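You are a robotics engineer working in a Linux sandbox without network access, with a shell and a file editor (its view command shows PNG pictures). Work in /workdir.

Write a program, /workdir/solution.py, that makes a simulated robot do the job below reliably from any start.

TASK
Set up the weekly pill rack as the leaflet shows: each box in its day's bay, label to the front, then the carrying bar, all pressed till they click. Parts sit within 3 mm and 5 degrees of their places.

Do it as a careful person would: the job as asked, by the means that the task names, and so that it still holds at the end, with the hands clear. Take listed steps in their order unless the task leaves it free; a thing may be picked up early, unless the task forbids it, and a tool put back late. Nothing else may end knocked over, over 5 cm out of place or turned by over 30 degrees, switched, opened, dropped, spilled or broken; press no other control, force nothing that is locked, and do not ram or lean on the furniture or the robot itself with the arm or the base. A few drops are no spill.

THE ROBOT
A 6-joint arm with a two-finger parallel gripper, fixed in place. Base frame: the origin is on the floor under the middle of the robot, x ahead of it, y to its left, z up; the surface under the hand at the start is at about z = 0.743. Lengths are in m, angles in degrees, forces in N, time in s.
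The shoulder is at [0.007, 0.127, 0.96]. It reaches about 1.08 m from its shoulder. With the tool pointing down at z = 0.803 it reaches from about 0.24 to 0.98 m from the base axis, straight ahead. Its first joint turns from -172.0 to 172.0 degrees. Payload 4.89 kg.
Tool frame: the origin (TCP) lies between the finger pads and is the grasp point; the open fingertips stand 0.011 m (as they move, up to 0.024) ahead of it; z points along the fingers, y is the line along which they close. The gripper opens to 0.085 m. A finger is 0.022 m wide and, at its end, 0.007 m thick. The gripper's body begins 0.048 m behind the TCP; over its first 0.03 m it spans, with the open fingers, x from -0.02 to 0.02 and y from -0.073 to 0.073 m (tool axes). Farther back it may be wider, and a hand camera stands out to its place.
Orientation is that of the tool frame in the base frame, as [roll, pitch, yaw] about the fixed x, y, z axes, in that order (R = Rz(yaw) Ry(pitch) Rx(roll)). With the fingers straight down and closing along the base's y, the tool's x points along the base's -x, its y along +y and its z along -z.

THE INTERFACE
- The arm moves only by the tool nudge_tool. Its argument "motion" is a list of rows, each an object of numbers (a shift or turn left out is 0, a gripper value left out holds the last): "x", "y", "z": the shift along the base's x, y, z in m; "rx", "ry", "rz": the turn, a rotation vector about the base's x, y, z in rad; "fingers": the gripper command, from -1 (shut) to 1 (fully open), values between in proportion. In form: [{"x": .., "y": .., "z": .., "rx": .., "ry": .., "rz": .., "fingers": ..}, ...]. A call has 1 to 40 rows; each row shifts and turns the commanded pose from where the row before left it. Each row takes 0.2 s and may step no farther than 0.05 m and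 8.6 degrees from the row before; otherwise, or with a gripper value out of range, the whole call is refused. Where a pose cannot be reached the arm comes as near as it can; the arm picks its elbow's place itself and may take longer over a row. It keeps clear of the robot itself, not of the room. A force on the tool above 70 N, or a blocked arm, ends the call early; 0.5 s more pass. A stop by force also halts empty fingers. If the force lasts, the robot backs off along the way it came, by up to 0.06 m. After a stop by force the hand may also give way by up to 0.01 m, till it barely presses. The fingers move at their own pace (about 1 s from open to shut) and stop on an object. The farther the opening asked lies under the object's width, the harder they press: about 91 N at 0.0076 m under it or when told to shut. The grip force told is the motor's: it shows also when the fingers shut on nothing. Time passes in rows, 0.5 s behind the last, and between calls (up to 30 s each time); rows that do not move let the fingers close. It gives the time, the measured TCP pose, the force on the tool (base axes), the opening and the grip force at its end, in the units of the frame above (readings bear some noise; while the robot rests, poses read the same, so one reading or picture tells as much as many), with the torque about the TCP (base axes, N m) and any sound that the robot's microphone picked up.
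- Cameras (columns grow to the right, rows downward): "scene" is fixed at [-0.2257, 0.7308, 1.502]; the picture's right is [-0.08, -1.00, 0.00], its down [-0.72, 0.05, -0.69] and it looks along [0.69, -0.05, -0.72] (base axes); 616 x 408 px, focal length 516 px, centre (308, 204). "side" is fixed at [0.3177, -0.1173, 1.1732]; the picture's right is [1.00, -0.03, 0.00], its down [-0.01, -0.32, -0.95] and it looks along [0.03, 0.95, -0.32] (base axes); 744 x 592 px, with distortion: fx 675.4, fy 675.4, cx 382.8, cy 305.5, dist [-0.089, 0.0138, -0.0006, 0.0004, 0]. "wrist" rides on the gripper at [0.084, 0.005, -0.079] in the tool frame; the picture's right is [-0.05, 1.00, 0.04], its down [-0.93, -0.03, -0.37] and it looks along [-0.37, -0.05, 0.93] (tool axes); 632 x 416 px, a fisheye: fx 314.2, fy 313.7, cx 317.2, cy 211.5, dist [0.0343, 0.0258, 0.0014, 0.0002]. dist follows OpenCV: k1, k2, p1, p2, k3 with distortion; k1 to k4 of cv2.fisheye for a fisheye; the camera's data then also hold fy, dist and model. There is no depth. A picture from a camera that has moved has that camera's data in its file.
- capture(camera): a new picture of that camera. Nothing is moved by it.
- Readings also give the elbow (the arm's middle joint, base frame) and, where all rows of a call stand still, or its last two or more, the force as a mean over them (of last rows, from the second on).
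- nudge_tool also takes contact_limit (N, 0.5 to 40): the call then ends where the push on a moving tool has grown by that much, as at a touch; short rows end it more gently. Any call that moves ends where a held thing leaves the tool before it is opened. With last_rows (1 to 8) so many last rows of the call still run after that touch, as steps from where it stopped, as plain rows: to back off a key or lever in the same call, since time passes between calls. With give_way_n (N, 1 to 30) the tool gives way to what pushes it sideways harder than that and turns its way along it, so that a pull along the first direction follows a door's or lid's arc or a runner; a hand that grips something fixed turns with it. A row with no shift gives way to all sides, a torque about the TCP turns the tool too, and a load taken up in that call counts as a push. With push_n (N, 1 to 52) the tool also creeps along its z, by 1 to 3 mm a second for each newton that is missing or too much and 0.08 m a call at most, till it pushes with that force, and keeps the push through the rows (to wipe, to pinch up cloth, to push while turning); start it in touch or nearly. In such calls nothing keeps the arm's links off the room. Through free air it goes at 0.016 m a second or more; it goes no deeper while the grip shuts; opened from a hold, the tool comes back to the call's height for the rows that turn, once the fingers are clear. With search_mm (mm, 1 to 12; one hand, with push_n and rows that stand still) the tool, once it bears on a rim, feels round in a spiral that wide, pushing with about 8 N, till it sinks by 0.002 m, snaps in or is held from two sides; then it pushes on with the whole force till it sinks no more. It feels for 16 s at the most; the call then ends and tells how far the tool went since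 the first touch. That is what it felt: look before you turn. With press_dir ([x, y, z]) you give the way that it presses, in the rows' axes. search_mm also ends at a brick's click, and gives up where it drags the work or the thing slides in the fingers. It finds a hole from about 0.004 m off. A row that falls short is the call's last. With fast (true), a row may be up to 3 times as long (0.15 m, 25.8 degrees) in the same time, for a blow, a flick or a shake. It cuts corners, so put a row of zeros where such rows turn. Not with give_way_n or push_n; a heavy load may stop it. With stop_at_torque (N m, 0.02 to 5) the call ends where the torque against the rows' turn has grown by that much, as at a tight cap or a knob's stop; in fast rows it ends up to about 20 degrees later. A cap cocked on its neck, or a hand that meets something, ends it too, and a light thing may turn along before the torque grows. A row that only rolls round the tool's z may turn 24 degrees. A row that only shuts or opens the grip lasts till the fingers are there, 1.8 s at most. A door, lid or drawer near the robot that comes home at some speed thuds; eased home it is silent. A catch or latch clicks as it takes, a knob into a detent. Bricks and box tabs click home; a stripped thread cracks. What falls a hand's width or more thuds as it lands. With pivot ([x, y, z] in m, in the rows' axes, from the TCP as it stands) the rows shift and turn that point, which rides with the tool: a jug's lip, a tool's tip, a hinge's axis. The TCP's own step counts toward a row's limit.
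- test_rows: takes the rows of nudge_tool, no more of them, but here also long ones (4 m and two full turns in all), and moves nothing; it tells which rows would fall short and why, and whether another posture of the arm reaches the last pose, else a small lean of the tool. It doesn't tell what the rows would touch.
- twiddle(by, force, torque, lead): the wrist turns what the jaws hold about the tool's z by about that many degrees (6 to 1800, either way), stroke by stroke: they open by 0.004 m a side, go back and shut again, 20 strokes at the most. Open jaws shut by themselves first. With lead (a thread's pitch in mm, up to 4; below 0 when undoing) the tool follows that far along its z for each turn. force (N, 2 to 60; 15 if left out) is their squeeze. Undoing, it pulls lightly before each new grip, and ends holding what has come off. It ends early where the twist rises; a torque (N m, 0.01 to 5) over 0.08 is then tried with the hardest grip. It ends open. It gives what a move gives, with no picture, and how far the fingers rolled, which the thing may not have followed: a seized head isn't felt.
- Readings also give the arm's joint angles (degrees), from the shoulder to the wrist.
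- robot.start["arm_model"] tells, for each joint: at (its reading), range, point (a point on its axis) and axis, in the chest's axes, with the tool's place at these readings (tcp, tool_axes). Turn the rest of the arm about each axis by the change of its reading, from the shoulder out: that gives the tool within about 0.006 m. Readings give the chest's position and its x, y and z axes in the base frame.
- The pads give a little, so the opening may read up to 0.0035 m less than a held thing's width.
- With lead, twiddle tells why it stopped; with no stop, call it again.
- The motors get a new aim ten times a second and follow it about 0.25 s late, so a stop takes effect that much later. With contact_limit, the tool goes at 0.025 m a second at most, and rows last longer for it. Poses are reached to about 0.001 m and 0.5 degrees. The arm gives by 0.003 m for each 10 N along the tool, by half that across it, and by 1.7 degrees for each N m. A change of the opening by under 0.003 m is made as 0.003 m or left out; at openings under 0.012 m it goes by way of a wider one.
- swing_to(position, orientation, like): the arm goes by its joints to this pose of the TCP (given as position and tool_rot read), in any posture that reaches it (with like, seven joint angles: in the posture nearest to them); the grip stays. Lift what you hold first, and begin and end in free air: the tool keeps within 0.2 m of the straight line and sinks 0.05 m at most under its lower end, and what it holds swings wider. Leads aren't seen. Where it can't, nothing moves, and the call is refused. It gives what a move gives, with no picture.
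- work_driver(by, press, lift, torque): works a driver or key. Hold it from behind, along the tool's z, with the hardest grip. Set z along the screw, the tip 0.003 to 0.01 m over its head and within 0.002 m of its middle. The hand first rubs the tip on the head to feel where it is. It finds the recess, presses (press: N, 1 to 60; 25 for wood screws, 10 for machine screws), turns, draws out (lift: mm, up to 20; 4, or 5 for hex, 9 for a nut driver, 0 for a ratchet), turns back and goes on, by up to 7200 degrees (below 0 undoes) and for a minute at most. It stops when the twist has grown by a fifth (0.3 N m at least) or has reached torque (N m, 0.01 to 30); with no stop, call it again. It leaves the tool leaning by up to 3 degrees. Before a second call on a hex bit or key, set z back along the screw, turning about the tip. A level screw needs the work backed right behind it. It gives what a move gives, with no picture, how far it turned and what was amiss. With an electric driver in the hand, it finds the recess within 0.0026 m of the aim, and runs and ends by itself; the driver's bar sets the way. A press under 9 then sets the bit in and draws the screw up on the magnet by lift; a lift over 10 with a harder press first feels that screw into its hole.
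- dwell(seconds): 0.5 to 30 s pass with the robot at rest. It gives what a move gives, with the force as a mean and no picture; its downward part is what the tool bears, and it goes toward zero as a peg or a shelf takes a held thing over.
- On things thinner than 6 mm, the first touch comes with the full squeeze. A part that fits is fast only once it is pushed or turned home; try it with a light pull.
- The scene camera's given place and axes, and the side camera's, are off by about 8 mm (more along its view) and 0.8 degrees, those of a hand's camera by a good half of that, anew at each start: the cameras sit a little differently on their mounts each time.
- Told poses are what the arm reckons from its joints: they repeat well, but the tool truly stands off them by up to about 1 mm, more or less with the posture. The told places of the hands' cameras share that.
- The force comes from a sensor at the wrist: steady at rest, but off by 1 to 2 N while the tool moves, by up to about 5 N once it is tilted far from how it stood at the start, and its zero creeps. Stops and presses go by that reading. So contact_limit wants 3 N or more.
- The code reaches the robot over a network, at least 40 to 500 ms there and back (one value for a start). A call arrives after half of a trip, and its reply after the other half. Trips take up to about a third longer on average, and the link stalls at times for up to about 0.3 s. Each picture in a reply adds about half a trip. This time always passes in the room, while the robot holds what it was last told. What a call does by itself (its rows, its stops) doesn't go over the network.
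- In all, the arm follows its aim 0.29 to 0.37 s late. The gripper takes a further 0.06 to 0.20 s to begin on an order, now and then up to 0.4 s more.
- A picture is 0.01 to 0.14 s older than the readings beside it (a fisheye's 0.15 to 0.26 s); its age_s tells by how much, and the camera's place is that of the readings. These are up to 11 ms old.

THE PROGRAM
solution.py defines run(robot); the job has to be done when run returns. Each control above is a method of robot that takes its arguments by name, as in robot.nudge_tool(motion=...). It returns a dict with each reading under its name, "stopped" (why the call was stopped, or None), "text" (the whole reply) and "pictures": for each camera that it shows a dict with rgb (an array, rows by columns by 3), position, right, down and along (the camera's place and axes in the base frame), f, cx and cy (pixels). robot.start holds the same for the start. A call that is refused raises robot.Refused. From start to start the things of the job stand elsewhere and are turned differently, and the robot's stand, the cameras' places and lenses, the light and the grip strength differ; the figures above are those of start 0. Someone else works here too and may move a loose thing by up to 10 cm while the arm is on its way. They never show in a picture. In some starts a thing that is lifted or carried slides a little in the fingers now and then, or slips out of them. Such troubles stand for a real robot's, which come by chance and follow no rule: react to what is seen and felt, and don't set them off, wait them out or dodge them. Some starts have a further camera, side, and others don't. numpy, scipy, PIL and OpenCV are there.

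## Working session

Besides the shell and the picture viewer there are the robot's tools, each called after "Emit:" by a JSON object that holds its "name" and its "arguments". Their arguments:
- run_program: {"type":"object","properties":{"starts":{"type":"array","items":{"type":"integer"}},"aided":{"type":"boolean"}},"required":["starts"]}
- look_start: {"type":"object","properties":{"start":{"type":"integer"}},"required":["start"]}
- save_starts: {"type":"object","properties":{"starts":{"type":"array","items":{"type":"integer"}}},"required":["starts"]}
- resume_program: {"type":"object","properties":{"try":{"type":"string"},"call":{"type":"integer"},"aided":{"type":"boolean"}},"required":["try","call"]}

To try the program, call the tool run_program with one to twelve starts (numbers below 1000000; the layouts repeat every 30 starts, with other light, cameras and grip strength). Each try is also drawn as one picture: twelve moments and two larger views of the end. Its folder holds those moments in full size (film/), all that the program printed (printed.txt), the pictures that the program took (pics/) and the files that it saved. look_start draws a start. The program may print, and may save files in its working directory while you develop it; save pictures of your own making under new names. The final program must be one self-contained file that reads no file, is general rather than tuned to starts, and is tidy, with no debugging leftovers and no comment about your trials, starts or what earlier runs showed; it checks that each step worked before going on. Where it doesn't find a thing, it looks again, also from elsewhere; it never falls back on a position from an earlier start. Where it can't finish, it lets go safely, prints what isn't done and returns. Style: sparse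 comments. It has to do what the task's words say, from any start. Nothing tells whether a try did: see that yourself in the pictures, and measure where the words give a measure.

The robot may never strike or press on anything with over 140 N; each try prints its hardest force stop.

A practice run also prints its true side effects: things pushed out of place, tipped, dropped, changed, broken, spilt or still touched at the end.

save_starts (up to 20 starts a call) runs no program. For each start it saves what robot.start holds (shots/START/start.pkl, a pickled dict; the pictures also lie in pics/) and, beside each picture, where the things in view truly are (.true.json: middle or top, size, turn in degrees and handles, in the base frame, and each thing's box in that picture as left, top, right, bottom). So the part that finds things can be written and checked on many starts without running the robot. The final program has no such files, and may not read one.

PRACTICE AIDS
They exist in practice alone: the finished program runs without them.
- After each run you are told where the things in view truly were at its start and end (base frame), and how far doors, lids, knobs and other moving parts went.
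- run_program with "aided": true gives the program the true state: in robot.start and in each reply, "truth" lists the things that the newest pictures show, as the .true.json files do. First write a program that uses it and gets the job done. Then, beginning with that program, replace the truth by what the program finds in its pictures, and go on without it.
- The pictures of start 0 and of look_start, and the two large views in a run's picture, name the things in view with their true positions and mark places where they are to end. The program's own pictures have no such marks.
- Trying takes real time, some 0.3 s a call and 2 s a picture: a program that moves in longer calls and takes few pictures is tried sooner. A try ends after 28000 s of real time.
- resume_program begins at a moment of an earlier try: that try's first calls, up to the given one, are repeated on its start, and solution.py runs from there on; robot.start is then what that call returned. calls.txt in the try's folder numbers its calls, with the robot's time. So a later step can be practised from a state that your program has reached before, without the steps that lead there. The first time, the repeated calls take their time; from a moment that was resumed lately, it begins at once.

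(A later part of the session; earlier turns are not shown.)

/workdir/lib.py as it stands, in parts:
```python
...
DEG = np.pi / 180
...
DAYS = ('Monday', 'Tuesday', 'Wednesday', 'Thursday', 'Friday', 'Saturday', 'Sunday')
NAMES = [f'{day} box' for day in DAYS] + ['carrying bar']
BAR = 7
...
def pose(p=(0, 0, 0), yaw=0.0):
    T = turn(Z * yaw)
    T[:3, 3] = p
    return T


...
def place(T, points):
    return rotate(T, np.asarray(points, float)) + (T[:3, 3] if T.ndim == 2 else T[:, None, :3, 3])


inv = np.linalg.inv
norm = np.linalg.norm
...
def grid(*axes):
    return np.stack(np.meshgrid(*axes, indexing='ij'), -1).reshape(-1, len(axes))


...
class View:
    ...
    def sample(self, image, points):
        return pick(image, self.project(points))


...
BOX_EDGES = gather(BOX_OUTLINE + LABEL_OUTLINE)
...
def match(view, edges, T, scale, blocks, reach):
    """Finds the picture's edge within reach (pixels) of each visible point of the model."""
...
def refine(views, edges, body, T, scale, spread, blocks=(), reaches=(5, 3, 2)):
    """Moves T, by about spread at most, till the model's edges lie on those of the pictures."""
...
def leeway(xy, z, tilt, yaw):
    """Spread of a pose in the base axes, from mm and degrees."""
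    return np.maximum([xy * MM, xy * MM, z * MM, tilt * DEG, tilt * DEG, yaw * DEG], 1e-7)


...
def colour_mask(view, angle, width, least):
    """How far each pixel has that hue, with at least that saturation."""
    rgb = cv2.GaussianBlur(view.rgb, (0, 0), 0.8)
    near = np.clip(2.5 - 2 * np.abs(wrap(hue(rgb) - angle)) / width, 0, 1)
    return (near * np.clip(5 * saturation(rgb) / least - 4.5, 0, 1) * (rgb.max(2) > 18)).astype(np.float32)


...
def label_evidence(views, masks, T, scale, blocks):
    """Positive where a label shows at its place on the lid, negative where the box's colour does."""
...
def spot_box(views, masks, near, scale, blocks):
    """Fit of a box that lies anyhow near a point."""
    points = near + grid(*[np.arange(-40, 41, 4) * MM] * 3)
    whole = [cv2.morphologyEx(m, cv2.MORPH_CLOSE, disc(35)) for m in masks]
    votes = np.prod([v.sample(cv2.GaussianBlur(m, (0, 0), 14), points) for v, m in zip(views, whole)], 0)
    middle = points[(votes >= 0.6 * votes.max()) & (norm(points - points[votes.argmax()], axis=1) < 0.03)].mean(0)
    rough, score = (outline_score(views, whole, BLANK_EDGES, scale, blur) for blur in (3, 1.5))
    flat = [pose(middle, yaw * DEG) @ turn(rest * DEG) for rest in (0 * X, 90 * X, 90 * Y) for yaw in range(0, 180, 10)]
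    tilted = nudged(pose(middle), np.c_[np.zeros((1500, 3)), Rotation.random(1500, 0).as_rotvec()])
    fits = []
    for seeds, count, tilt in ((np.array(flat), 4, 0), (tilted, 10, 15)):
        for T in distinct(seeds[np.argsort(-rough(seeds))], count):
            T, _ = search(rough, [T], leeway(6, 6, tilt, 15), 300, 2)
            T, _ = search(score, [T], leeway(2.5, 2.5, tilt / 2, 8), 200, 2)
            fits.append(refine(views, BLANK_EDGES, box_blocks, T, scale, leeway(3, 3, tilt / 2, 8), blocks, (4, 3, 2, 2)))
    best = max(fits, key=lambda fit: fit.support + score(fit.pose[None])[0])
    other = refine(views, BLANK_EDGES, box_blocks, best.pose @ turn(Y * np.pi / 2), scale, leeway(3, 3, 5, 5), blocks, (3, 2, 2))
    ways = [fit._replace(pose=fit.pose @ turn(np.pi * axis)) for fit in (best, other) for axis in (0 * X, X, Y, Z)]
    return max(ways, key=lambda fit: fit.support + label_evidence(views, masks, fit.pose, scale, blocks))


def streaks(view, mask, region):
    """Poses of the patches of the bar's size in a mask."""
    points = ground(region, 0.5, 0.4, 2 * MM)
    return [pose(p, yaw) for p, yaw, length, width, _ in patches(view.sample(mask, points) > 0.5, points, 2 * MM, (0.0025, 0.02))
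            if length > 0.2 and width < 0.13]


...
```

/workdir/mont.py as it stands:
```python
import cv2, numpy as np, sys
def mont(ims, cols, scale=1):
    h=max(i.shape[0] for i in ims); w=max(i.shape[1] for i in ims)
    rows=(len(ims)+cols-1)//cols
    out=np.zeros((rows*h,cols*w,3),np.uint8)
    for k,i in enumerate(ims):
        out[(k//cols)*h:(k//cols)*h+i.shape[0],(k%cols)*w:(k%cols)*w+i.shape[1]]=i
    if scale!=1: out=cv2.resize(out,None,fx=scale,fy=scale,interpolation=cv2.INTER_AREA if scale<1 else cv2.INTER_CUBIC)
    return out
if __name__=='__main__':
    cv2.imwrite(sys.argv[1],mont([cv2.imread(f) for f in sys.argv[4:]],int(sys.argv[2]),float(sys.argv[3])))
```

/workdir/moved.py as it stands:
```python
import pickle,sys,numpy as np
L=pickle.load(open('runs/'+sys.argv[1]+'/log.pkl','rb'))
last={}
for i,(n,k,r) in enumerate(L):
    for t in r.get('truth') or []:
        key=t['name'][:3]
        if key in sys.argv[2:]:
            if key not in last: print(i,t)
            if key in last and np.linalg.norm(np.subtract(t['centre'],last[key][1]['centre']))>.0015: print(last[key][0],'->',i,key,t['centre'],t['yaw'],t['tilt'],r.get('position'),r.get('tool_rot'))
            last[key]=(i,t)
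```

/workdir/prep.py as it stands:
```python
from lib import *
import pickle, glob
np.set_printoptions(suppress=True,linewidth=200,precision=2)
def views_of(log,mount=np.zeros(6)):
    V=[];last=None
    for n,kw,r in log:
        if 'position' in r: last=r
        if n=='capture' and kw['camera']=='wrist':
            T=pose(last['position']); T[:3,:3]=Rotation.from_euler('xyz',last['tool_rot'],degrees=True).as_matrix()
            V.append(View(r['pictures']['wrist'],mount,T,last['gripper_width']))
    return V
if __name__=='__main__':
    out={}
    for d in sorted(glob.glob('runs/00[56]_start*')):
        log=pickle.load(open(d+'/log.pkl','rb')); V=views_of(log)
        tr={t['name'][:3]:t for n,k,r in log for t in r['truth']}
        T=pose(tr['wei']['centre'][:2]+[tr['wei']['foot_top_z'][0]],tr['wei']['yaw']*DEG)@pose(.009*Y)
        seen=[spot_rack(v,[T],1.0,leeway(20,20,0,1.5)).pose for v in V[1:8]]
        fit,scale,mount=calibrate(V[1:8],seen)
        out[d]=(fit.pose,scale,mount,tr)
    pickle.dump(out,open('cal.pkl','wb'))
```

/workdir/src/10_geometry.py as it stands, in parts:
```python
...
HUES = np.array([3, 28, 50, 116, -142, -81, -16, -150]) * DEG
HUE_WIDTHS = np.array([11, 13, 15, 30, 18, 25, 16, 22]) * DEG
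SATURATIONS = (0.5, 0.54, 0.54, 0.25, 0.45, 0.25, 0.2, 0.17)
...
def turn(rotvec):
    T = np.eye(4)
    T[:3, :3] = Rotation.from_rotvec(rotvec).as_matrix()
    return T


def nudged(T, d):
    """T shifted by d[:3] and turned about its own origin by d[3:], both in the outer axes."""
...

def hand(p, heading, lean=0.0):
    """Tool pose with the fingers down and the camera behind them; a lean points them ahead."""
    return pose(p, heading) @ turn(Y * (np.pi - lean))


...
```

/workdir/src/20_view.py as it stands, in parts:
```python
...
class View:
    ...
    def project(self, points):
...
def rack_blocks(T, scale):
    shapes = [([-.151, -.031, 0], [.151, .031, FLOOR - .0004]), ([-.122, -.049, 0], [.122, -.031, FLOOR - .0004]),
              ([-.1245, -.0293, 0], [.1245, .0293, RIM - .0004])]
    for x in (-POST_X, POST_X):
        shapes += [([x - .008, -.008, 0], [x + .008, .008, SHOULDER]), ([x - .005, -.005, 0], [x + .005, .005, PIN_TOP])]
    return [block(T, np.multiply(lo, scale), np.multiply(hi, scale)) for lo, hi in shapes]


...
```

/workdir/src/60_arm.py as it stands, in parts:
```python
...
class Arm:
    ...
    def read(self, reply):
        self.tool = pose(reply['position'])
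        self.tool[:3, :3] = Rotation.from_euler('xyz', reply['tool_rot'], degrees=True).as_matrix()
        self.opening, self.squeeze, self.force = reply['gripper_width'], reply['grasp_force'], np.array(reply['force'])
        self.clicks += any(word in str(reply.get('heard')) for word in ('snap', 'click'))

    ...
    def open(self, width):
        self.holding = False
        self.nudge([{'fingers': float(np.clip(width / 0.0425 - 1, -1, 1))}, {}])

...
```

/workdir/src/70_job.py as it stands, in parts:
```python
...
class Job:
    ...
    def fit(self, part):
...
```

```bash
cd /workdir && sed -n '/Friday/,$p' runs/011_start9/notes.txt | grep -v "  day" | cut -c1-130 | head -40; grep "rack " runs/011_start9/notes.txt | head -1; python moved.py 011_start9 fri | cut -c1-250
```

```text
[237] Friday box
[239]  grip 0.02 49.61 13.0 [ 0.  0. -1.] False
[242]  above 0.9 0.91 93 [-0.1   0.09  0.11  0.    0.   -0.13]
[242]    truth-est (tool axes) [-0.29 -0.01  0.45] 0
[248]  grasped 49.29 45.6 [-0.25 -0.   21.35]
[249]  in hand 0.98 59 [-1.24 -0.19  0.98] [0.26 0.78 0.1 ]
[249]    truth-est (tool axes) [-0.29 -0.18  0.45] 0
[249]   held day [-0.03 -0.07 -0.1  -0.18  0.88 -0.14 -0.1 ]
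[251] DROP
[252] SETBACK it slipped out of the fingers
[256]   rack fit 0.94 217 [ 0.21 -0.05  0.   -0.   -0.   -0.01]
[264]  examined 0.96 184 [116.47  76.12  14.67] [ 0.01 -0.02 -1.  ]
[264]  grip 3.6 28.68 13.0 [-0.64  0.01 -0.77] [ 0.77 -0.   -0.64]
[267]  above 0.88 0.67 39 [-0.02 -0.03 -0.2  -0.22 -0.16 -0.13]
[267]    truth-est (tool axes) [ 0.29 -0.41 -0.77] 180
[270]  grasped 28.62 44.4 [-0.06  0.   23.65]
[274]  set aside True -8.4
[286]  examined 0.83 159 [   0.87 -179.6    16.46] [-0. -1.  0.]
[286]  grip 1.35 28.68 13.0 [-0.64 -0.   -0.77] [ 0.77 -0.   -0.64]
[289]  above 0.64 0.62 63 [ 0.12  0.67 -0.2  -0.   -0.03  0.  ]
[289]    truth-est (tool axes) [-0.39 -0.04 -0.29] 90
[294]  grasped 28.22 48.1 [ 0.28 -0.   24.18]
[298]  set aside True -7.06
[310]  examined 0.67 128 [  -1.26 -171.23   -1.25] [ 0.04 -1.    0.01]
[310]  grip 1.37 28.68 13.0 [-0.64  0.04 -0.77] [ 0.77 -0.   -0.64]
[313]  above 0.46 0.51 52 [-0.04  0.09 -0.08 -0.05  0.45  0.41]
[313]    truth-est (tool axes) [  0.74   0.06 -11.91] 0
[319]  grasped 28.62 47.4 [ 0.16  0.   24.12]
[323]  set aside True -8.1
[335]  examined 0.82 158 [   0.2  -171.07   16.56] [0. 1. 0.]
[335]  grip 1.35 28.68 13.0 [-0.64 -0.   -0.77] [ 0.77 -0.   -0.64]
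[338]  above 0.58 0.57 58 [-0.23 -0.03 -0.01 -0.   -0.33 -0.  ]
[338]    truth-est (tool axes) [-0.01 -0.19  0.35] 90
[344]  grasped 28.22 45.8 [-0.25  0.   25.04]
[348]  set aside True -8.11
[360]  examined 0.65 125 [  -1.17 -180.37    5.34] [-1.   -0.    0.09]
[360]  grip 1.37 49.61 13.0 [-0.57  0.   -0.82] [ 0.77 -0.   -0.64]
[364]  above 0.51 0.44 45 [-2.03  0.65 -0.96 -0.55  0.18 -0.15]
[364] SETBACK it is no longer where it was seen
[368]   rack fit 0.94 216 [ 0.01  0.02  0.   -0.   -0.    0.02]
[17] rack 0.97 100.63 [ 4.43  1.94 -0.48 -5.69 -3.24  8.29]
0 {'name': 'friday pill box', 'centre': [0.729, 0.335, 0.769], 'size': [0.029, 0.05, 0.031], 'yaw': -113.0, 'tilt': 0, 'foot_top_z': [0.753, 0.785]}
249 -> 250 fri [0.73, 0.336, 0.833] -113.0 0 [0.7297, 0.3361, 0.855] [-180.0, 0.2, -112.6]
250 -> 251 fri [0.604, 0.506, 0.849] -113.0 16 [0.5985, 0.5074, 0.8702] [-164.4, 1.3, -112.6]
251 -> 252 fri [0.706, 0.498, 0.769] -34.0 180 [0.5747, 0.5205, 0.8696] [-164.4, 1.3, -112.6]
270 -> 271 fri [0.706, 0.499, 0.834] -34.0 180 [0.6977, 0.4863, 0.8518] [179.3, 40.3, -124.6]
271 -> 272 fri [0.457, 0.444, 0.835] -34.0 180 [0.449, 0.4316, 0.8522] [179.3, 40.3, -124.6]
272 -> 273 fri [0.437, 0.42, 0.843] -49.0 90 [0.4506, 0.4315, 0.8584] [-180.0, -50.1, -139.2]
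273 -> 274 fri [0.437, 0.42, 0.77] -49.0 90 [0.4505, 0.4314, 0.7849] [-179.9, -50.0, -139.2]
294 -> 295 fri [0.437, 0.421, 0.843] -49.0 90 [0.4248, 0.4102, 0.8617] [179.9, 40.1, -139.1]
295 -> 296 fri [0.463, 0.443, 0.843] -49.0 90 [0.4508, 0.4325, 0.8614] [179.9, 40.1, -139.1]
296 -> 297 fri [0.436, 0.42, 0.834] -49.0 0 [0.4496, 0.4323, 0.8499] [180.0, -49.9, -139.2]
297 -> 298 fri [0.436, 0.421, 0.761] -49.0 0 [0.4496, 0.4325, 0.7769] [180.0, -49.9, -139.2]
319 -> 320 fri [0.435, 0.421, 0.851] -49.0 2 [0.4306, 0.4164, 0.8616] [177.6, 39.9, -140.0]
320 -> 321 fri [0.454, 0.437, 0.851] -48.0 2 [0.4502, 0.4324, 0.8614] [177.6, 39.9, -140.0]
321 -> 322 fri [0.442, 0.426, 0.843] -50.0 90 [0.4494, 0.432, 0.8493] [-179.8, -49.8, -139.5]
322 -> 323 fri [0.443, 0.426, 0.77] -50.0 90 [0.4502, 0.4324, 0.7761] [179.6, -50.1, -139.0]
344 -> 345 fri [0.442, 0.426, 0.842] -50.0 90 [0.4305, 0.4158, 0.8617] [-179.8, 39.6, -139.8]
345 -> 346 fri [0.463, 0.442, 0.842] -50.0 90 [0.451, 0.4323, 0.8614] [-179.8, 39.6, -139.8]
346 -> 347 fri [0.435, 0.42, 0.834] -50.0 180 [0.4497, 0.4325, 0.8501] [-179.5, -49.9, -139.8]
347 -> 348 fri [0.435, 0.42, 0.761] -50.0 180 [0.4495, 0.4329, 0.7768] [-179.5, -49.9, -139.8]
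382 -> 383 fri [0.435, 0.42, 0.834] -49.0 180 [0.4263, 0.43, 0.8508] [-179.7, 39.8, 130.7]
383 -> 384 fri [0.457, 0.421, 0.834] -49.0 180 [0.4483, 0.4311, 0.8508] [-179.7, 39.8, 130.7]
384 -> 385 fri [0.435, 0.421, 0.833] 33.0 90 [0.4479, 0.4316, 0.846] [-179.8, -50.0, -139.6]
385 -> 386 fri [0.436, 0.421, 0.759] 41.0 90 [0.4487, 0.4314, 0.7725] [-179.8, -50.1, -139.6]
407 -> 408 fri [0.436, 0.421, 0.833] -140.0 90 [0.4255, 0.4123, 0.849] [-179.9, 40.1, -140.2]
408 -> 409 fri [0.459, 0.439, 0.833] -148.0 90 [0.4486, 0.4302, 0.8489] [-179.9, 40.0, -140.2]
409 -> 410 fri [0.436, 0.419, 0.833] -140.0 1 [0.4487, 0.4298, 0.847] [179.5, -50.0, -139.1]
410 -> 411 fri [0.437, 0.419, 0.761] -139.0 0 [0.4488, 0.43, 0.7748] [-179.8, -49.9, -139.1]
```

```bash
cd /workdir && cat > exam.py <<'E'
# collects all "examine" episodes of the runs, with truth
from prep import *
import re
def episodes(run):
    L=pickle.load(open(f'runs/{run}/log.pkl','rb')); N=open(f'runs/{run}/notes.txt').read().split('\n')
    r=[n for n in N if re.match(r'\[\d+\] rack ',n)][-1]; nums=[float(x) for x in re.findall(r'-?\d+\.?\d*',r)]
    s=nums[2]/100; m=np.array(nums[3:9])/1000
    V=dict(zip([i for i,l in enumerate(L) if l[0]=='capture' and l[1]['camera']=='wrist'],views_of(L,m))); K=list(V)
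    tr={t['name'][:3]:t for n,k,r in L[:20] for t in r['truth']}
    R=pose(tr['wei']['centre'][:2]+[tr['wei']['foot_top_z'][0]],tr['wei']['yaw']*DEG)@pose(.009*Y)
    v0=V[K[K.index(int(nums[0]))-6]]
    grey=np.median(v0.sample(v0.rgb,place(R,grid(np.linspace(-0.1,0.1,40),[0.045,0.055],[0]))),0)
    for v in V.values(): v.rgb=(v.rgb*(grey.mean()/grey)).astype(np.float32)
    part=BAR; out=[]
    for n in N:
        for j,name in enumerate(NAMES):
            if n.endswith('] '+name): part=j
        if 'examined' in n:
            last=int(n[1:n.index(']')]); c=2 if part==BAR else 3
            ids=K[K.index(last)-c+1:K.index(last)+1]
            key='car' if part==BAR else DAYS[part][:3].lower()
            t=[t for t in L[ids[1]][2]['truth'] if t['name'][:3]==key]
            v=V[ids[1]]; near=place(v.told,np.array([0,-0.17,0.985])*(0.22 if part==BAR else 0.2))
            if t and norm(near-t[0]['centre'])<.06: out.append(dict(run=run,last=last,part=part,views=[V[i] for i in ids],truth=t[0],near=near,scale=s,rack=R,note=n))
    return out
if __name__=='__main__':
    import sys
    E=[e for r in sys.argv[1:] for e in episodes(r)]
    for e in E:
        for v in e['views']: v.rgb=v.rgb.astype(np.float16)
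    pickle.dump(E,open('episodes.pkl','wb'))
    for i,e in enumerate(E): print(i,e['run'],e['part'],e['truth']['tilt'],place(inv(e['rack']),e['truth']['centre'])*1000,e['note'][:90])
E
cat src/[1234]*.py > lib.py; python exam.py 010_start3 010_start21 011_start5 011_start17 011_start9 011_start14
```

```text
0 010_start3 7 0 [ 16.6  130.68  22.  ] [25]  examined 0.97 592 [ 15.73 130.56   0.49] [-0. -0.  1.]
1 010_start3 1 25 [97.01 -5.2  32.  ] [86]  examined 0.4 65 [104.16   8.99  28.97] [0.59 0.68 0.44]
2 010_start3 1 25 [97.01 -5.2  32.  ] [93]  examined 0.49 82 [99.96  1.21 32.61] [-0.6   0.5   0.63]
3 010_start3 1 25 [97.01 -5.2  32.  ] [101]  examined 0.47 76 [100.34  -2.08  32.72] [-0.83  0.29  0.47]
4 010_start3 1 25 [97.01 -5.2  32.  ] [118]  examined 0.81 123 [97.57 -5.25 32.02] [-0.3  -0.29  0.91]
5 010_start3 1 0 [  -1.32 -179.07    8.  ] [140]  examined 0.77 147 [  -0.14 -180.15    8.18] [-0. -0.  1.]
6 010_start3 7 0 [ 16.46 132.09  22.  ] [342]  examined 0.97 596 [ 16.06 129.21   0.07] [-0.  0.  1.]
7 010_start21 7 0 [ 14.85 112.38  21.  ] [25]  examined 0.89 545 [ 14.84 112.08   0.38] [0. 0. 1.]
8 010_start21 2 0 [-201.23  -30.95   15.  ] [93]  examined 0.95 183 [-200.94  -30.     15.63] [ 0. -0.  1.]
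9 010_start21 2 0 [-201.23  -30.95   15.  ] [108]  examined 0.92 176 [-201.52  -30.26   15.92] [-0.  0.  1.]
10 010_start21 3 0 [253.62  96.9   15.  ] [154]  examined 0.77 148 [252.96  96.8   14.99] [ 0.01 -0.02  1.  ]
11 010_start21 3 0 [253.62  96.9   15.  ] [170]  examined 0.74 143 [252.68  97.07  14.63] [ 0. -0.  1.]
12 010_start21 3 0 [253.62  96.9   15.  ] [186]  examined 0.73 141 [252.8   96.75  14.97] [ 0.01 -0.04  1.  ]
13 010_start21 3 0 [253.62  96.9   15.  ] [202]  examined 0.8 154 [252.74  96.9   14.55] [ 0. -0.  1.]
14 010_start21 4 0 [  -0.16 -180.14    7.  ] [255]  examined 0.4 76 [   4.99 -183.09    5.55] [0.19 0.85 0.48]
15 010_start21 4 0 [  -0.16 -180.14    7.  ] [269]  examined 0.78 149 [   0.35 -179.84    8.32] [0. 0. 1.]
16 010_start21 7 0 [ 14.85 112.38  21.  ] [374]  examined 0.9 552 [ 14.   112.68   0.64] [-0.  0.  1.]
17 011_start5 7 0 [ -0.86 115.58  23.  ] [27]  examined 0.93 570 [ -0.54 114.95   0.42] [ 0. -0.  1.]
18 011_start5 0 0 [-246.39   31.19   17.  ] [44]  examined 0.76 145 [-246.55   31.32   16.56] [0.01 0.   1.  ]
19 011_start5 0 90 [-175.77   75.25   48.  ] [66]  examined 0.93 179 [-176.23   75.37   47.62] [-1.   -0.01 -0.01]
20 011_start5 0 90 [  -0.26 -179.66    7.  ] [91]  examined 0.84 162 [  -0.26 -180.34    6.81] [-1.   -0.01  0.02]
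21 011_start5 0 0 [  -1.   -178.99    9.  ] [117]  examined 0.8 154 [  -0.14 -179.39    8.28] [-0.03  0.04  1.  ]
22 011_start5 2 90 [-23.56  21.63  35.  ] [203]  examined 0.92 176 [-23.53  19.56  35.03] [-1.    0.    0.03]
23 011_start5 2 92 [ 10.24 -96.27  12.  ] [222]  examined 0.93 178 [ 10.59 -97.54  11.72] [-0.99  0.16 -0.04]
24 011_start5 2 0 [  -0.34 -178.25    9.  ] [244]  examined 0.81 156 [   0.29 -179.      8.57] [-0.02  0.04  1.  ]
25 011_start5 2 0 [  -2.42 -179.07    9.  ] [267]  examined 0.77 148 [  -1.23 -179.8     8.46] [-0.01  0.01  1.  ]
26 011_start5 4 90 [102.58  -7.16  33.  ] [356]  examined 0.85 133 [102.61  -8.47  32.49] [0.89 0.46 0.01]
27 011_start5 4 90 [  -1.   -178.99    7.  ] [378]  examined 0.85 163 [  -0.05 -180.8     6.95] [-1. -0.  0.]
28 011_start5 4 0 [  -1.08 -177.58    9.  ] [403]  examined 0.53 102 [   5.22 -176.1     2.41] [ 0.17 -0.97  0.16]
29 011_start5 4 0 [  -1.08 -177.58    9.  ] [417]  examined 0.56 108 [   5.74 -175.15    3.04] [ 0.25  0.96 -0.13]
30 011_start5 4 0 [  -1.08 -177.58    9.  ] [433]  examined 0.59 113 [   7.31 -174.96   -0.86] [ 0.21 -0.97  0.08]
31 011_start5 4 0 [  -1.08 -177.58    9.  ] [449]  examined 0.56 108 [   5.38 -175.88    2.03] [ 0.18 -0.97  0.16]
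32 011_start5 4 0 [  -1.08 -177.58    9.  ] [465]  examined 0.51 97 [   7.24 -170.8     1.23] [ 0.42 -0.91  0.04]
33 011_start5 5 154 [-11.95  83.84  21.  ] [521]  examined 0.82 142 [-12.3   82.13  20.78] [ 0.43  0.01 -0.9 ]
34 011_start5 5 90 [   0.04 -171.86    7.  ] [544]  examined 0.82 158 [  -0.63 -174.42    6.87] [-1.   -0.05 -0.01]
35 011_start5 5 0 [   0.33 -177.5     9.  ] [569]  examined 0.71 137 [   0.4  -179.34    8.82] [ 0. -0.  1.]
36 011_start5 6 90 [-51.05  59.84  24.  ] [630]  examined 0.81 149 [-51.38  56.68  24.07] [-0.91 -0.41  0.01]
37 011_start5 6 90 [   0.33 -177.5     7.  ] [652]  examined 0.93 179 [   0.7  -180.11    7.23] [-1.    0.01 -0.02]
38 011_start5 6 0 [  -0.41 -176.84    9.  ] [677]  examined 0.81 155 [   0.27 -179.63    8.4 ] [-0.    0.03  1.  ]
39 011_start5 7 0 [ -0.2  116.32  23.  ] [717]  examined 0.94 576 [ -0.79 113.34   0.63] [0. 0. 1.]
40 011_start5 7 93 [ 1.95 88.82  8.  ] [740]  examined 0.97 410 [ 0.95 63.3   9.32] [ 0.    1.   -0.08]
41 011_start5 7 93 [   7.69 -182.78    1.  ] [759]  examined 0.98 413 [  22.16 -202.19    2.  ] [ 0.    1.   -0.07]
42 011_start5 7 98 [  22.34 -178.48    3.  ] [780]  examined 0.56 352 [  33.96 -164.37   13.65] [-0.07 -0.96 -0.27]
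43 011_start5 7 98 [  22.34 -178.48    3.  ] [793]  examined 0.56 352 [  41.36 -168.8    12.84] [ 0.12 -0.96 -0.26]
44 011_start5 7 98 [  22.34 -178.48    3.  ] [806]  examined 0.76 475 [  35.17 -162.91    6.04] [ 0.02 -0.98 -0.18]
45 011_start5 7 98 [   6.28 -182.86    4.  ] [825]  examined 0.77 483 [  21.04 -168.96    6.63] [ 0.03 -0.99 -0.14]
46 011_start5 7 98 [  14.38 -188.81    3.  ] [845]  examined 0.77 482 [  28.96 -173.81    6.37] [ 0.02 -0.98 -0.22]
47 011_start5 7 0 [   1.67 -176.02   15.  ] [868]  examined 0.87 533 [   0.57 -179.25   -7.43] [ 0. -0.  1.]
48 011_start17 7 0 [ -3.85 140.43  21.  ] [27]  examined 0.9 550 [ -4.21 140.72   0.36] [ 0. -0.  1.]
49 011_start17 0 90 [-66.24  90.97  14.  ] [54]  examined 0.83 160 [-66.89  90.81  13.84] [ 1. -0. -0.]
50 011_start17 0 0 [  -0.06 -178.65    7.  ] [77]  examined 0.79 151 [   0.23 -178.47    7.99] [ 0.01 -0.    1.  ]
51 011_start17 1 180 [24.57 99.62 15.  ] [134]  examined 0.9 172 [24.29 99.25 15.3 ] [ 0.02  0.   -1.  ]
52 011_start17 1 90 [  -0.71 -179.42    6.  ] [156]  examined 0.82 157 [  -0.19 -179.82    5.68] [-1.   -0.    0.01]
53 011_start17 1 0 [  -0.06 -178.65    7.  ] [181]  examined 0.76 145 [   1.18 -178.39    6.58] [0.   0.02 1.  ]
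54 011_start17 3 0 [ 12.04 104.91  15.  ] [277]  examined 0.81 155 [ 11.78 103.86  15.91] [0.01 0.03 1.  ]
55 011_start17 3 0 [  -1.47 -178.77    7.  ] [302]  examined 0.74 142 [  -0.66 -179.63    7.68] [-0.01  0.02  1.  ]
56 011_start17 5 180 [-120.72   72.71   15.  ] [394]  examined 0.88 169 [-121.38   70.26   14.89] [ 0.01  0.01 -1.  ]
57 011_start17 5 90 [   0.33 -175.07   16.  ] [416]  examined 0.87 167 [   0.7  -177.3    16.62] [-0. -1.  0.]
58 011_start17 5 0 [  -2.24 -178.13    7.  ] [437]  examined 0.76 145 [  -1.01 -179.57    8.26] [0. 0. 1.]
59 011_start17 7 0 [ -3.2 141.2  21. ] [511]  examined 0.9 550 [ -6.09 138.6    0.42] [ 0. -0.  1.]
60 011_start17 7 0 [  0.64 105.34  21.  ] [534]  examined 0.93 569 [ -1.91 102.55   0.6 ] [ 0. -0.  1.]
61 011_start9 7 0 [  9.07 124.89  22.  ] [27]  examined 0.93 570 [  8.33 125.87  -0.24] [ 0. -0.  1.]
62 011_start9 1 180 [-49.95  76.82  16.  ] [84]  examined 0.89 171 [-50.81  76.54  15.04] [-0.01  0.   -1.  ]
63 011_start9 1 90 [  -0.76 -180.59   17.  ] [109]  examined 0.83 160 [   0.04 -180.58   15.77] [0. 1. 0.]
64 011_start9 1 0 [  -0.86 -179.18    8.  ] [134]  examined 0.81 155 [   0.05 -179.82    7.74] [-0. -0.  1.]
65 011_start9 4 180 [117.41  75.76  16.  ] [264]  examined 0.96 184 [116.47  76.12  14.67] [ 0.01 -0.02 -1.  ]
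66 011_start9 4 90 [  -0.2  -178.43   17.  ] [286]  examined 0.83 159 [   0.87 -179.6    16.46] [-0. -1.  0.]
67 011_start9 4 0 [  -1.61 -178.52    8.  ] [310]  examined 0.67 128 [  -1.26 -171.23   -1.25] [ 0.04 -1.    0.01]
68 011_start9 4 90 [  -0.79 -169.96   17.  ] [335]  examined 0.82 158 [   0.2  -171.07   16.56] [0. 1. 0.]
69 011_start9 4 90 [  -1.61 -178.52    6.  ] [398]  examined 0.94 180 [  -0.47 -179.48    5.35] [-1.  0.  0.]
70 011_start9 4 0 [   0.55 -179.08    8.  ] [423]  examined 0.55 106 [   6.97 -176.1     1.8 ] [ 0.22  0.97 -0.12]
71 011_start9 4 0 [   0.55 -179.08    8.  ] [439]  examined 0.57 109 [   6.86 -178.15    0.69] [ 0.1   0.98 -0.17]
72 011_start9 4 0 [   0.55 -179.08    8.  ] [454]  examined 0.63 121 [   6.78 -178.66    1.94] [ 0.11  0.98 -0.15]
73 011_start9 4 0 [   0.55 -179.08    8.  ] [469]  examined 0.61 118 [   6.64 -178.85    1.81] [ 0.1   0.98 -0.15]
74 011_start14 7 0 [-15.49 114.31  21.  ] [27]  examined 0.95 583 [-16.02 113.38   0.95] [ 0. -0.  1.]
75 011_start14 0 0 [-407.56   64.05    7.  ] [50]  examined 0.82 158 [-407.18   61.74    6.36] [-0. -0.  1.]
76 011_start14 0 0 [  -1.15 -179.59    7.  ] [75]  examined 0.75 144 [   0.22 -180.25    6.98] [ 0.   -0.01  1.  ]
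```

```bash
cd /workdir && cat > show_ep.py <<'E'
from prep import *
import sys
from mont import mont
E=pickle.load(open('episodes.pkl','rb')); ims=[]
for k in map(int,sys.argv[1:]):
    e=E[k]; p=e['part']
    for v in e['views']:
        v.rgb=v.rgb.astype(np.float32)
        u=v.project(np.array(e['truth']['centre'])).astype(int); sl=np.s_[u[1]-80:u[1]+80,u[0]-80:u[0]+80] if p!=BAR else np.s_[max(u[1]-80,0):max(u[1]-80,0)+160,:]
        ims+= [v.rgb[sl][:,:,::-1].clip(0,255).astype('uint8'), np.dstack([colour_mask(v,HUES[p],HUE_WIDTHS[p],SATURATIONS[p])[sl]*255]*3).astype('uint8')]
cv2.imwrite('tmp/a.png',mont(ims,6 if p!=BAR else 2,1.2 if p!=BAR else 1))
E
python show_ep.py 14 28 70 21
```

```text
(no output)
```

View /workdir/tmp/a.png

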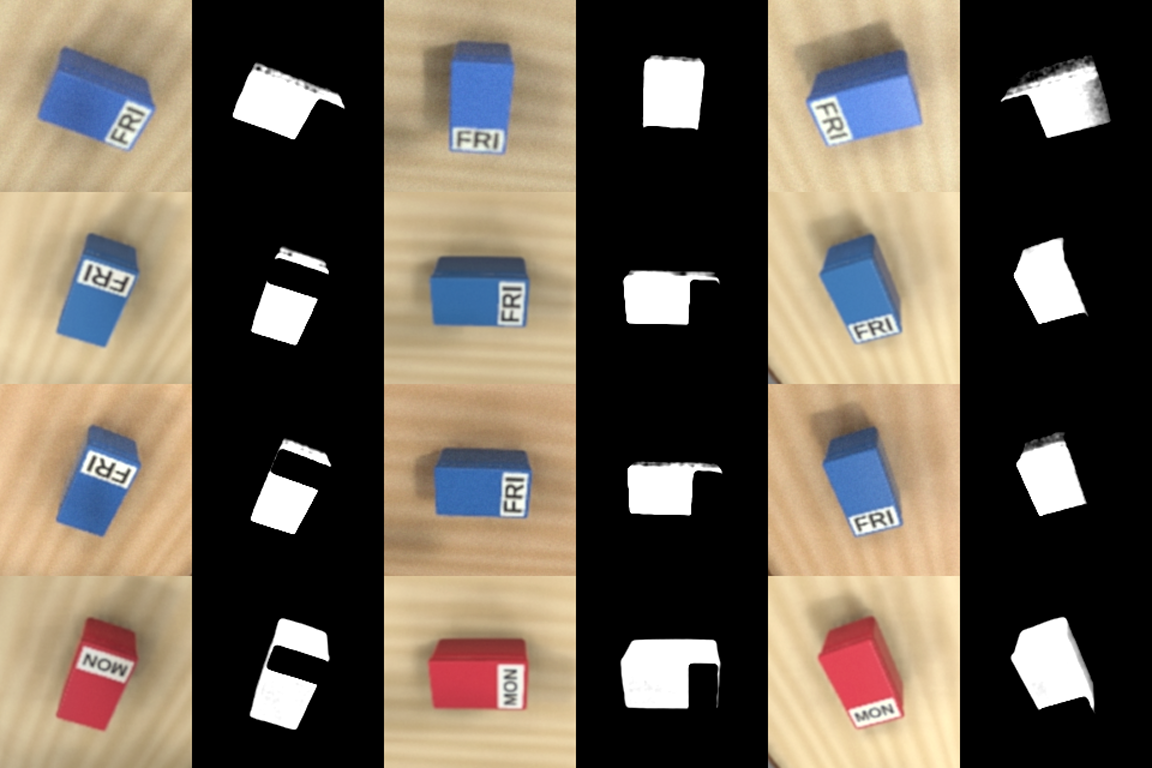

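```bash
cd /workdir && cat > t_ep.py <<'E'
from prep import *
import sys,time
E=pickle.load(open('episodes.pkl','rb'))
for k,e in enumerate(E):
    p=e['part']
    if p==BAR or (len(sys.argv)>1 and str(p) not in sys.argv[1]): continue
    vs=e['views']
    for v in vs: v.rgb=v.rgb.astype(np.float32)
    o=[];t0=time.time()
    for st in (1,0.4):
        f=spot_box(vs,[colour_mask(v,HUES[p],HUE_WIDTHS[p],SATURATIONS[p]*st) for v in vs],e['near'],e['scale'],rack_blocks(e['rack'],e['scale']))
        o+=['|',round(f.support,2),round(norm(f.pose[:3,3]-e['truth']['centre'])*1000,1),round(np.arccos(min(1,f.pose[2,2]))/DEG)]
    print(k,p,e['truth']['tilt'],*o,round(time.time()-t0,1))
E
python t_ep.py 3456 2>&1 | grep -v Warn
```

```text
10 3 0 | 0.79 0.9 1 | 0.79 0.9 1 3.5
11 3 0 | 0.77 1.2 1 | 0.78 1.2 1 3.5
12 3 0 | 0.77 1.1 2 | 0.75 1.1 2 3.3
13 3 0 | 0.85 1.2 1 | 0.86 1.2 1 3.4
14 4 0 | 0.33 3.8 87 | 0.72 0.6 0 3.7
15 4 0 | 0.44 4.7 79 | 0.75 1.2 0 3.7
26 4 90 | 0.85 0.6 89 | 0.85 0.6 91 3.4
27 4 90 | 0.88 0.7 88 | 0.88 0.7 88 3.0
28 4 0 | 0.54 9.3 81 | 0.8 0.8 3 3.2
29 4 0 | 0.55 9.7 97 | 0.71 1.3 2 3.5
30 4 0 | 0.58 13.4 85 | 0.76 0.8 2 3.2
31 4 0 | 0.56 9.9 81 | 0.76 1.2 2 3.3
32 4 0 | 0.57 13.3 91 | 0.8 0.8 3 3.2
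33 5 154 | 0.82 0.7 154 | 0.82 0.7 154 2.9
34 5 90 | 0.86 0.8 91 | 0.86 0.8 91 3.1
35 5 0 | 0.77 0.5 2 | 0.71 0.6 0 3.1
36 6 90 | 0.78 0.5 89 | 0.78 0.5 89 3.0
37 6 90 | 0.93 0.7 91 | 0.93 0.7 91 2.6
38 6 0 | 0.81 1.2 1 | 0.81 1.1 1 3.2
54 3 0 | 0.81 1.1 2 | 0.81 1.1 2 2.8
55 3 0 | 0.74 0.6 1 | 0.73 0.6 2 3.0
56 5 180 | 0.88 0.4 179 | 0.88 0.4 179 2.9
57 5 90 | 0.87 0.7 90 | 0.86 0.7 90 3.0
58 5 0 | 0.76 1.3 0 | 0.8 1.3 1 3.3
65 4 180 | 0.96 1.0 179 | 0.37 24.5 144 2.7
66 4 90 | 0.83 0.4 90 | 0.83 0.3 90 3.4
67 4 0 | 0.66 11.8 90 | 0.78 0.5 2 2.9
68 4 90 | 0.83 0.4 90 | 0.83 0.3 90 3.3
69 4 90 | 0.94 0.2 90 | 0.94 0.2 90 3.2
70 4 0 | 0.54 8.5 97 | 0.76 1.0 1 3.4
71 4 0 | 0.49 9.1 99 | 0.69 0.8 0 3.4
72 4 0 | 0.62 7.4 99 | 0.62 1.3 5 3.4
73 4 0 | 0.62 7.7 99 | 0.66 0.8 1 3.1
```

```bash
cd /workdir && python - <<'E'
import re
p='src/45_loose.py'; s=open(p).read()
old=s[s.index("    ways = [fit._replace"):s.index("def streaks")]
new='''    ways = [fit._replace(pose=fit.pose @ turn(np.pi * axis)) for fit in (best, other) for axis in (0 * X, X, Y, Z)]
    T = max(ways, key=lambda fit: fit.support + label_evidence(views, masks, fit.pose, scale, blocks)).pose
    free, flat = (refine(views, BOX_EDGES, box_blocks, start, scale, leeway(3, 3, tilt, 5), blocks, (3, 2, 2))
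                  for start, tilt in ((T, 5), (levelled(T), 0)))
    return flat if flat.support > free.support - 0.06 else free


'''
open(p,'w').write(s.replace(old,new))
p='src/10_geometry.py'; s=open(p).read()
s=s.replace('''def hand(p,''','''def levelled(T):
    """T turned so that its steepest axis stands plumb."""
    axis = np.abs(T[2, :3]).argmax()
    lean = np.cross(T[:3, axis] * np.sign(T[2, axis]), Z)
    return nudged(T, np.r_[0, 0, 0, lean / np.sinc(np.arcsin(norm(lean)) / np.pi)])


def hand(p,''')
open(p,'w').write(s)
E
cat src/[1234]*.py > lib.py; (python t_ep.py 012 > tmp/o1 2>&1 & python t_ep.py 3456 > tmp/o2 2>&1; wait); cat tmp/o1 tmp/o2; python show_ep.py 42 44 41
```

```text
/workdir/t_ep.py:12: RuntimeWarning: invalid value encountered in arccos
  o+=['|',round(f.support,2),round(norm(f.pose[:3,3]-e['truth']['centre'])*1000,1),round(np.arccos(min(1,f.pose[2,2]))/DEG)]
1 1 25 | 0.82 1.0 24 | 0.82 1.0 24 3.4
2 1 25 | 0.84 0.9 24 | 0.84 0.9 24 3.9
3 1 25 | 0.8 0.9 24 | 0.81 0.9 24 3.8
4 1 25 | 0.87 1.0 25 | 0.88 1.0 25 3.5
5 1 0 | 0.85 0.8 0 | 0.26 15.8 107 3.3
8 2 0 | 0.89 0.9 0 | 0.89 0.9 0 2.9
9 2 0 | 0.89 0.5 0 | 0.89 0.5 0 3.0
18 0 0 | 0.87 0.5 0 | 0.87 0.5 0 3.5
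19 0 90 | 0.89 0.9 90 | 0.89 0.9 90 3.0
20 0 90 | 0.79 0.6 90 | 0.79 0.6 90 2.9
21 0 0 | 0.79 0.6 0 | 0.79 0.6 0 3.0
22 2 90 | 0.84 0.8 90 | 0.84 0.8 90 3.2
23 2 92 | 0.91 0.4 92 | 0.2 43.5 112 3.3
24 2 0 | 0.83 0.2 0 | 0.21 38.2 180 3.1
25 2 0 | 0.82 0.5 0 | 0.18 45.8 90 3.5
49 0 90 | 0.82 0.4 90 | 0.82 0.4 90 2.6
50 0 0 | 0.8 0.6 0 | 0.8 0.6 0 3.3
51 1 180 | 0.88 0.5 180 | 0.88 0.5 180 3.0
52 1 90 | 0.69 0.5 90 | 0.76 0.4 90 3.0
53 1 0 | 0.83 0.7 0 | 0.83 0.7 0 3.4
62 1 180 | 0.89 0.7 180 | 0.89 0.7 180 3.1
Traceback (most recent call last):
  File "/workdir/t_ep.py", line 12, in <module>
    o+=['|',round(f.support,2),round(norm(f.pose[:3,3]-e['truth']['centre'])*1000,1),round(np.arccos(min(1,f.pose[2,2]))/DEG)]
                                                                                     ~~~~~^^^^^^^^^^^^^^^^^^^^^^^^^^^^^^^^^^^
ValueError: cannot convert float NaN to integer
/workdir/t_ep.py:12: RuntimeWarning: invalid value encountered in arccos
  o+=['|',round(f.support,2),round(norm(f.pose[:3,3]-e['truth']['centre'])*1000,1),round(np.arccos(min(1,f.pose[2,2]))/DEG)]
10 3 0 | 0.83 0.4 0 | 0.83 0.4 0 3.2
11 3 0 | 0.8 0.6 0 | 0.8 0.6 0 3.2
12 3 0 | 0.85 0.5 0 | 0.85 0.5 0 3.0
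13 3 0 | 0.85 0.6 0 | 0.85 0.6 0 3.0
14 4 0 | 0.28 4.8 90 | 0.69 0.7 0 3.3
15 4 0 | 0.42 4.9 78 | 0.73 1.1 0 3.3
26 4 90 | 0.6 0.5 90 | 0.83 0.7 91 3.2
27 4 90 | 0.81 0.5 90 | 0.81 0.5 90 2.8
28 4 0 | 0.39 8.2 90 | 0.82 0.6 0 3.2
29 4 0 | 0.47 11.3 97 | 0.8 0.6 0 3.5
30 4 0 | 0.43 13.4 86 | 0.83 0.6 0 3.4
31 4 0 | 0.41 8.5 90 | 0.84 0.8 0 3.3
32 4 0 | 0.51 13.0 92 | 0.8 0.5 0 3.3
33 5 154 | 0.82 0.7 154 | 0.82 0.7 154 3.1
34 5 90 | 0.76 0.7 90 | 0.76 0.7 90 3.2
35 5 0 | 0.8 0.4 0 | 0.8 0.4 0 3.3
36 6 90 | 0.82 0.4 90 | 0.82 0.4 90 3.2
37 6 90 | 0.9 0.7 90 | 0.9 0.7 90 2.8
38 6 0 | 0.85 0.7 0 | 0.85 0.7 0 3.4
54 3 0 | 0.86 1.1 0 | 0.86 1.1 0 3.1
55 3 0 | 0.84 0.6 0 | 0.84 0.6 0 3.6
Traceback (most recent call last):
  File "/workdir/t_ep.py", line 12, in <module>
    o+=['|',round(f.support,2),round(norm(f.pose[:3,3]-e['truth']['centre'])*1000,1),round(np.arccos(min(1,f.pose[2,2]))/DEG)]
                                                                                     ~~~~~^^^^^^^^^^^^^^^^^^^^^^^^^^^^^^^^^^^
ValueError: cannot convert float NaN to integer
```

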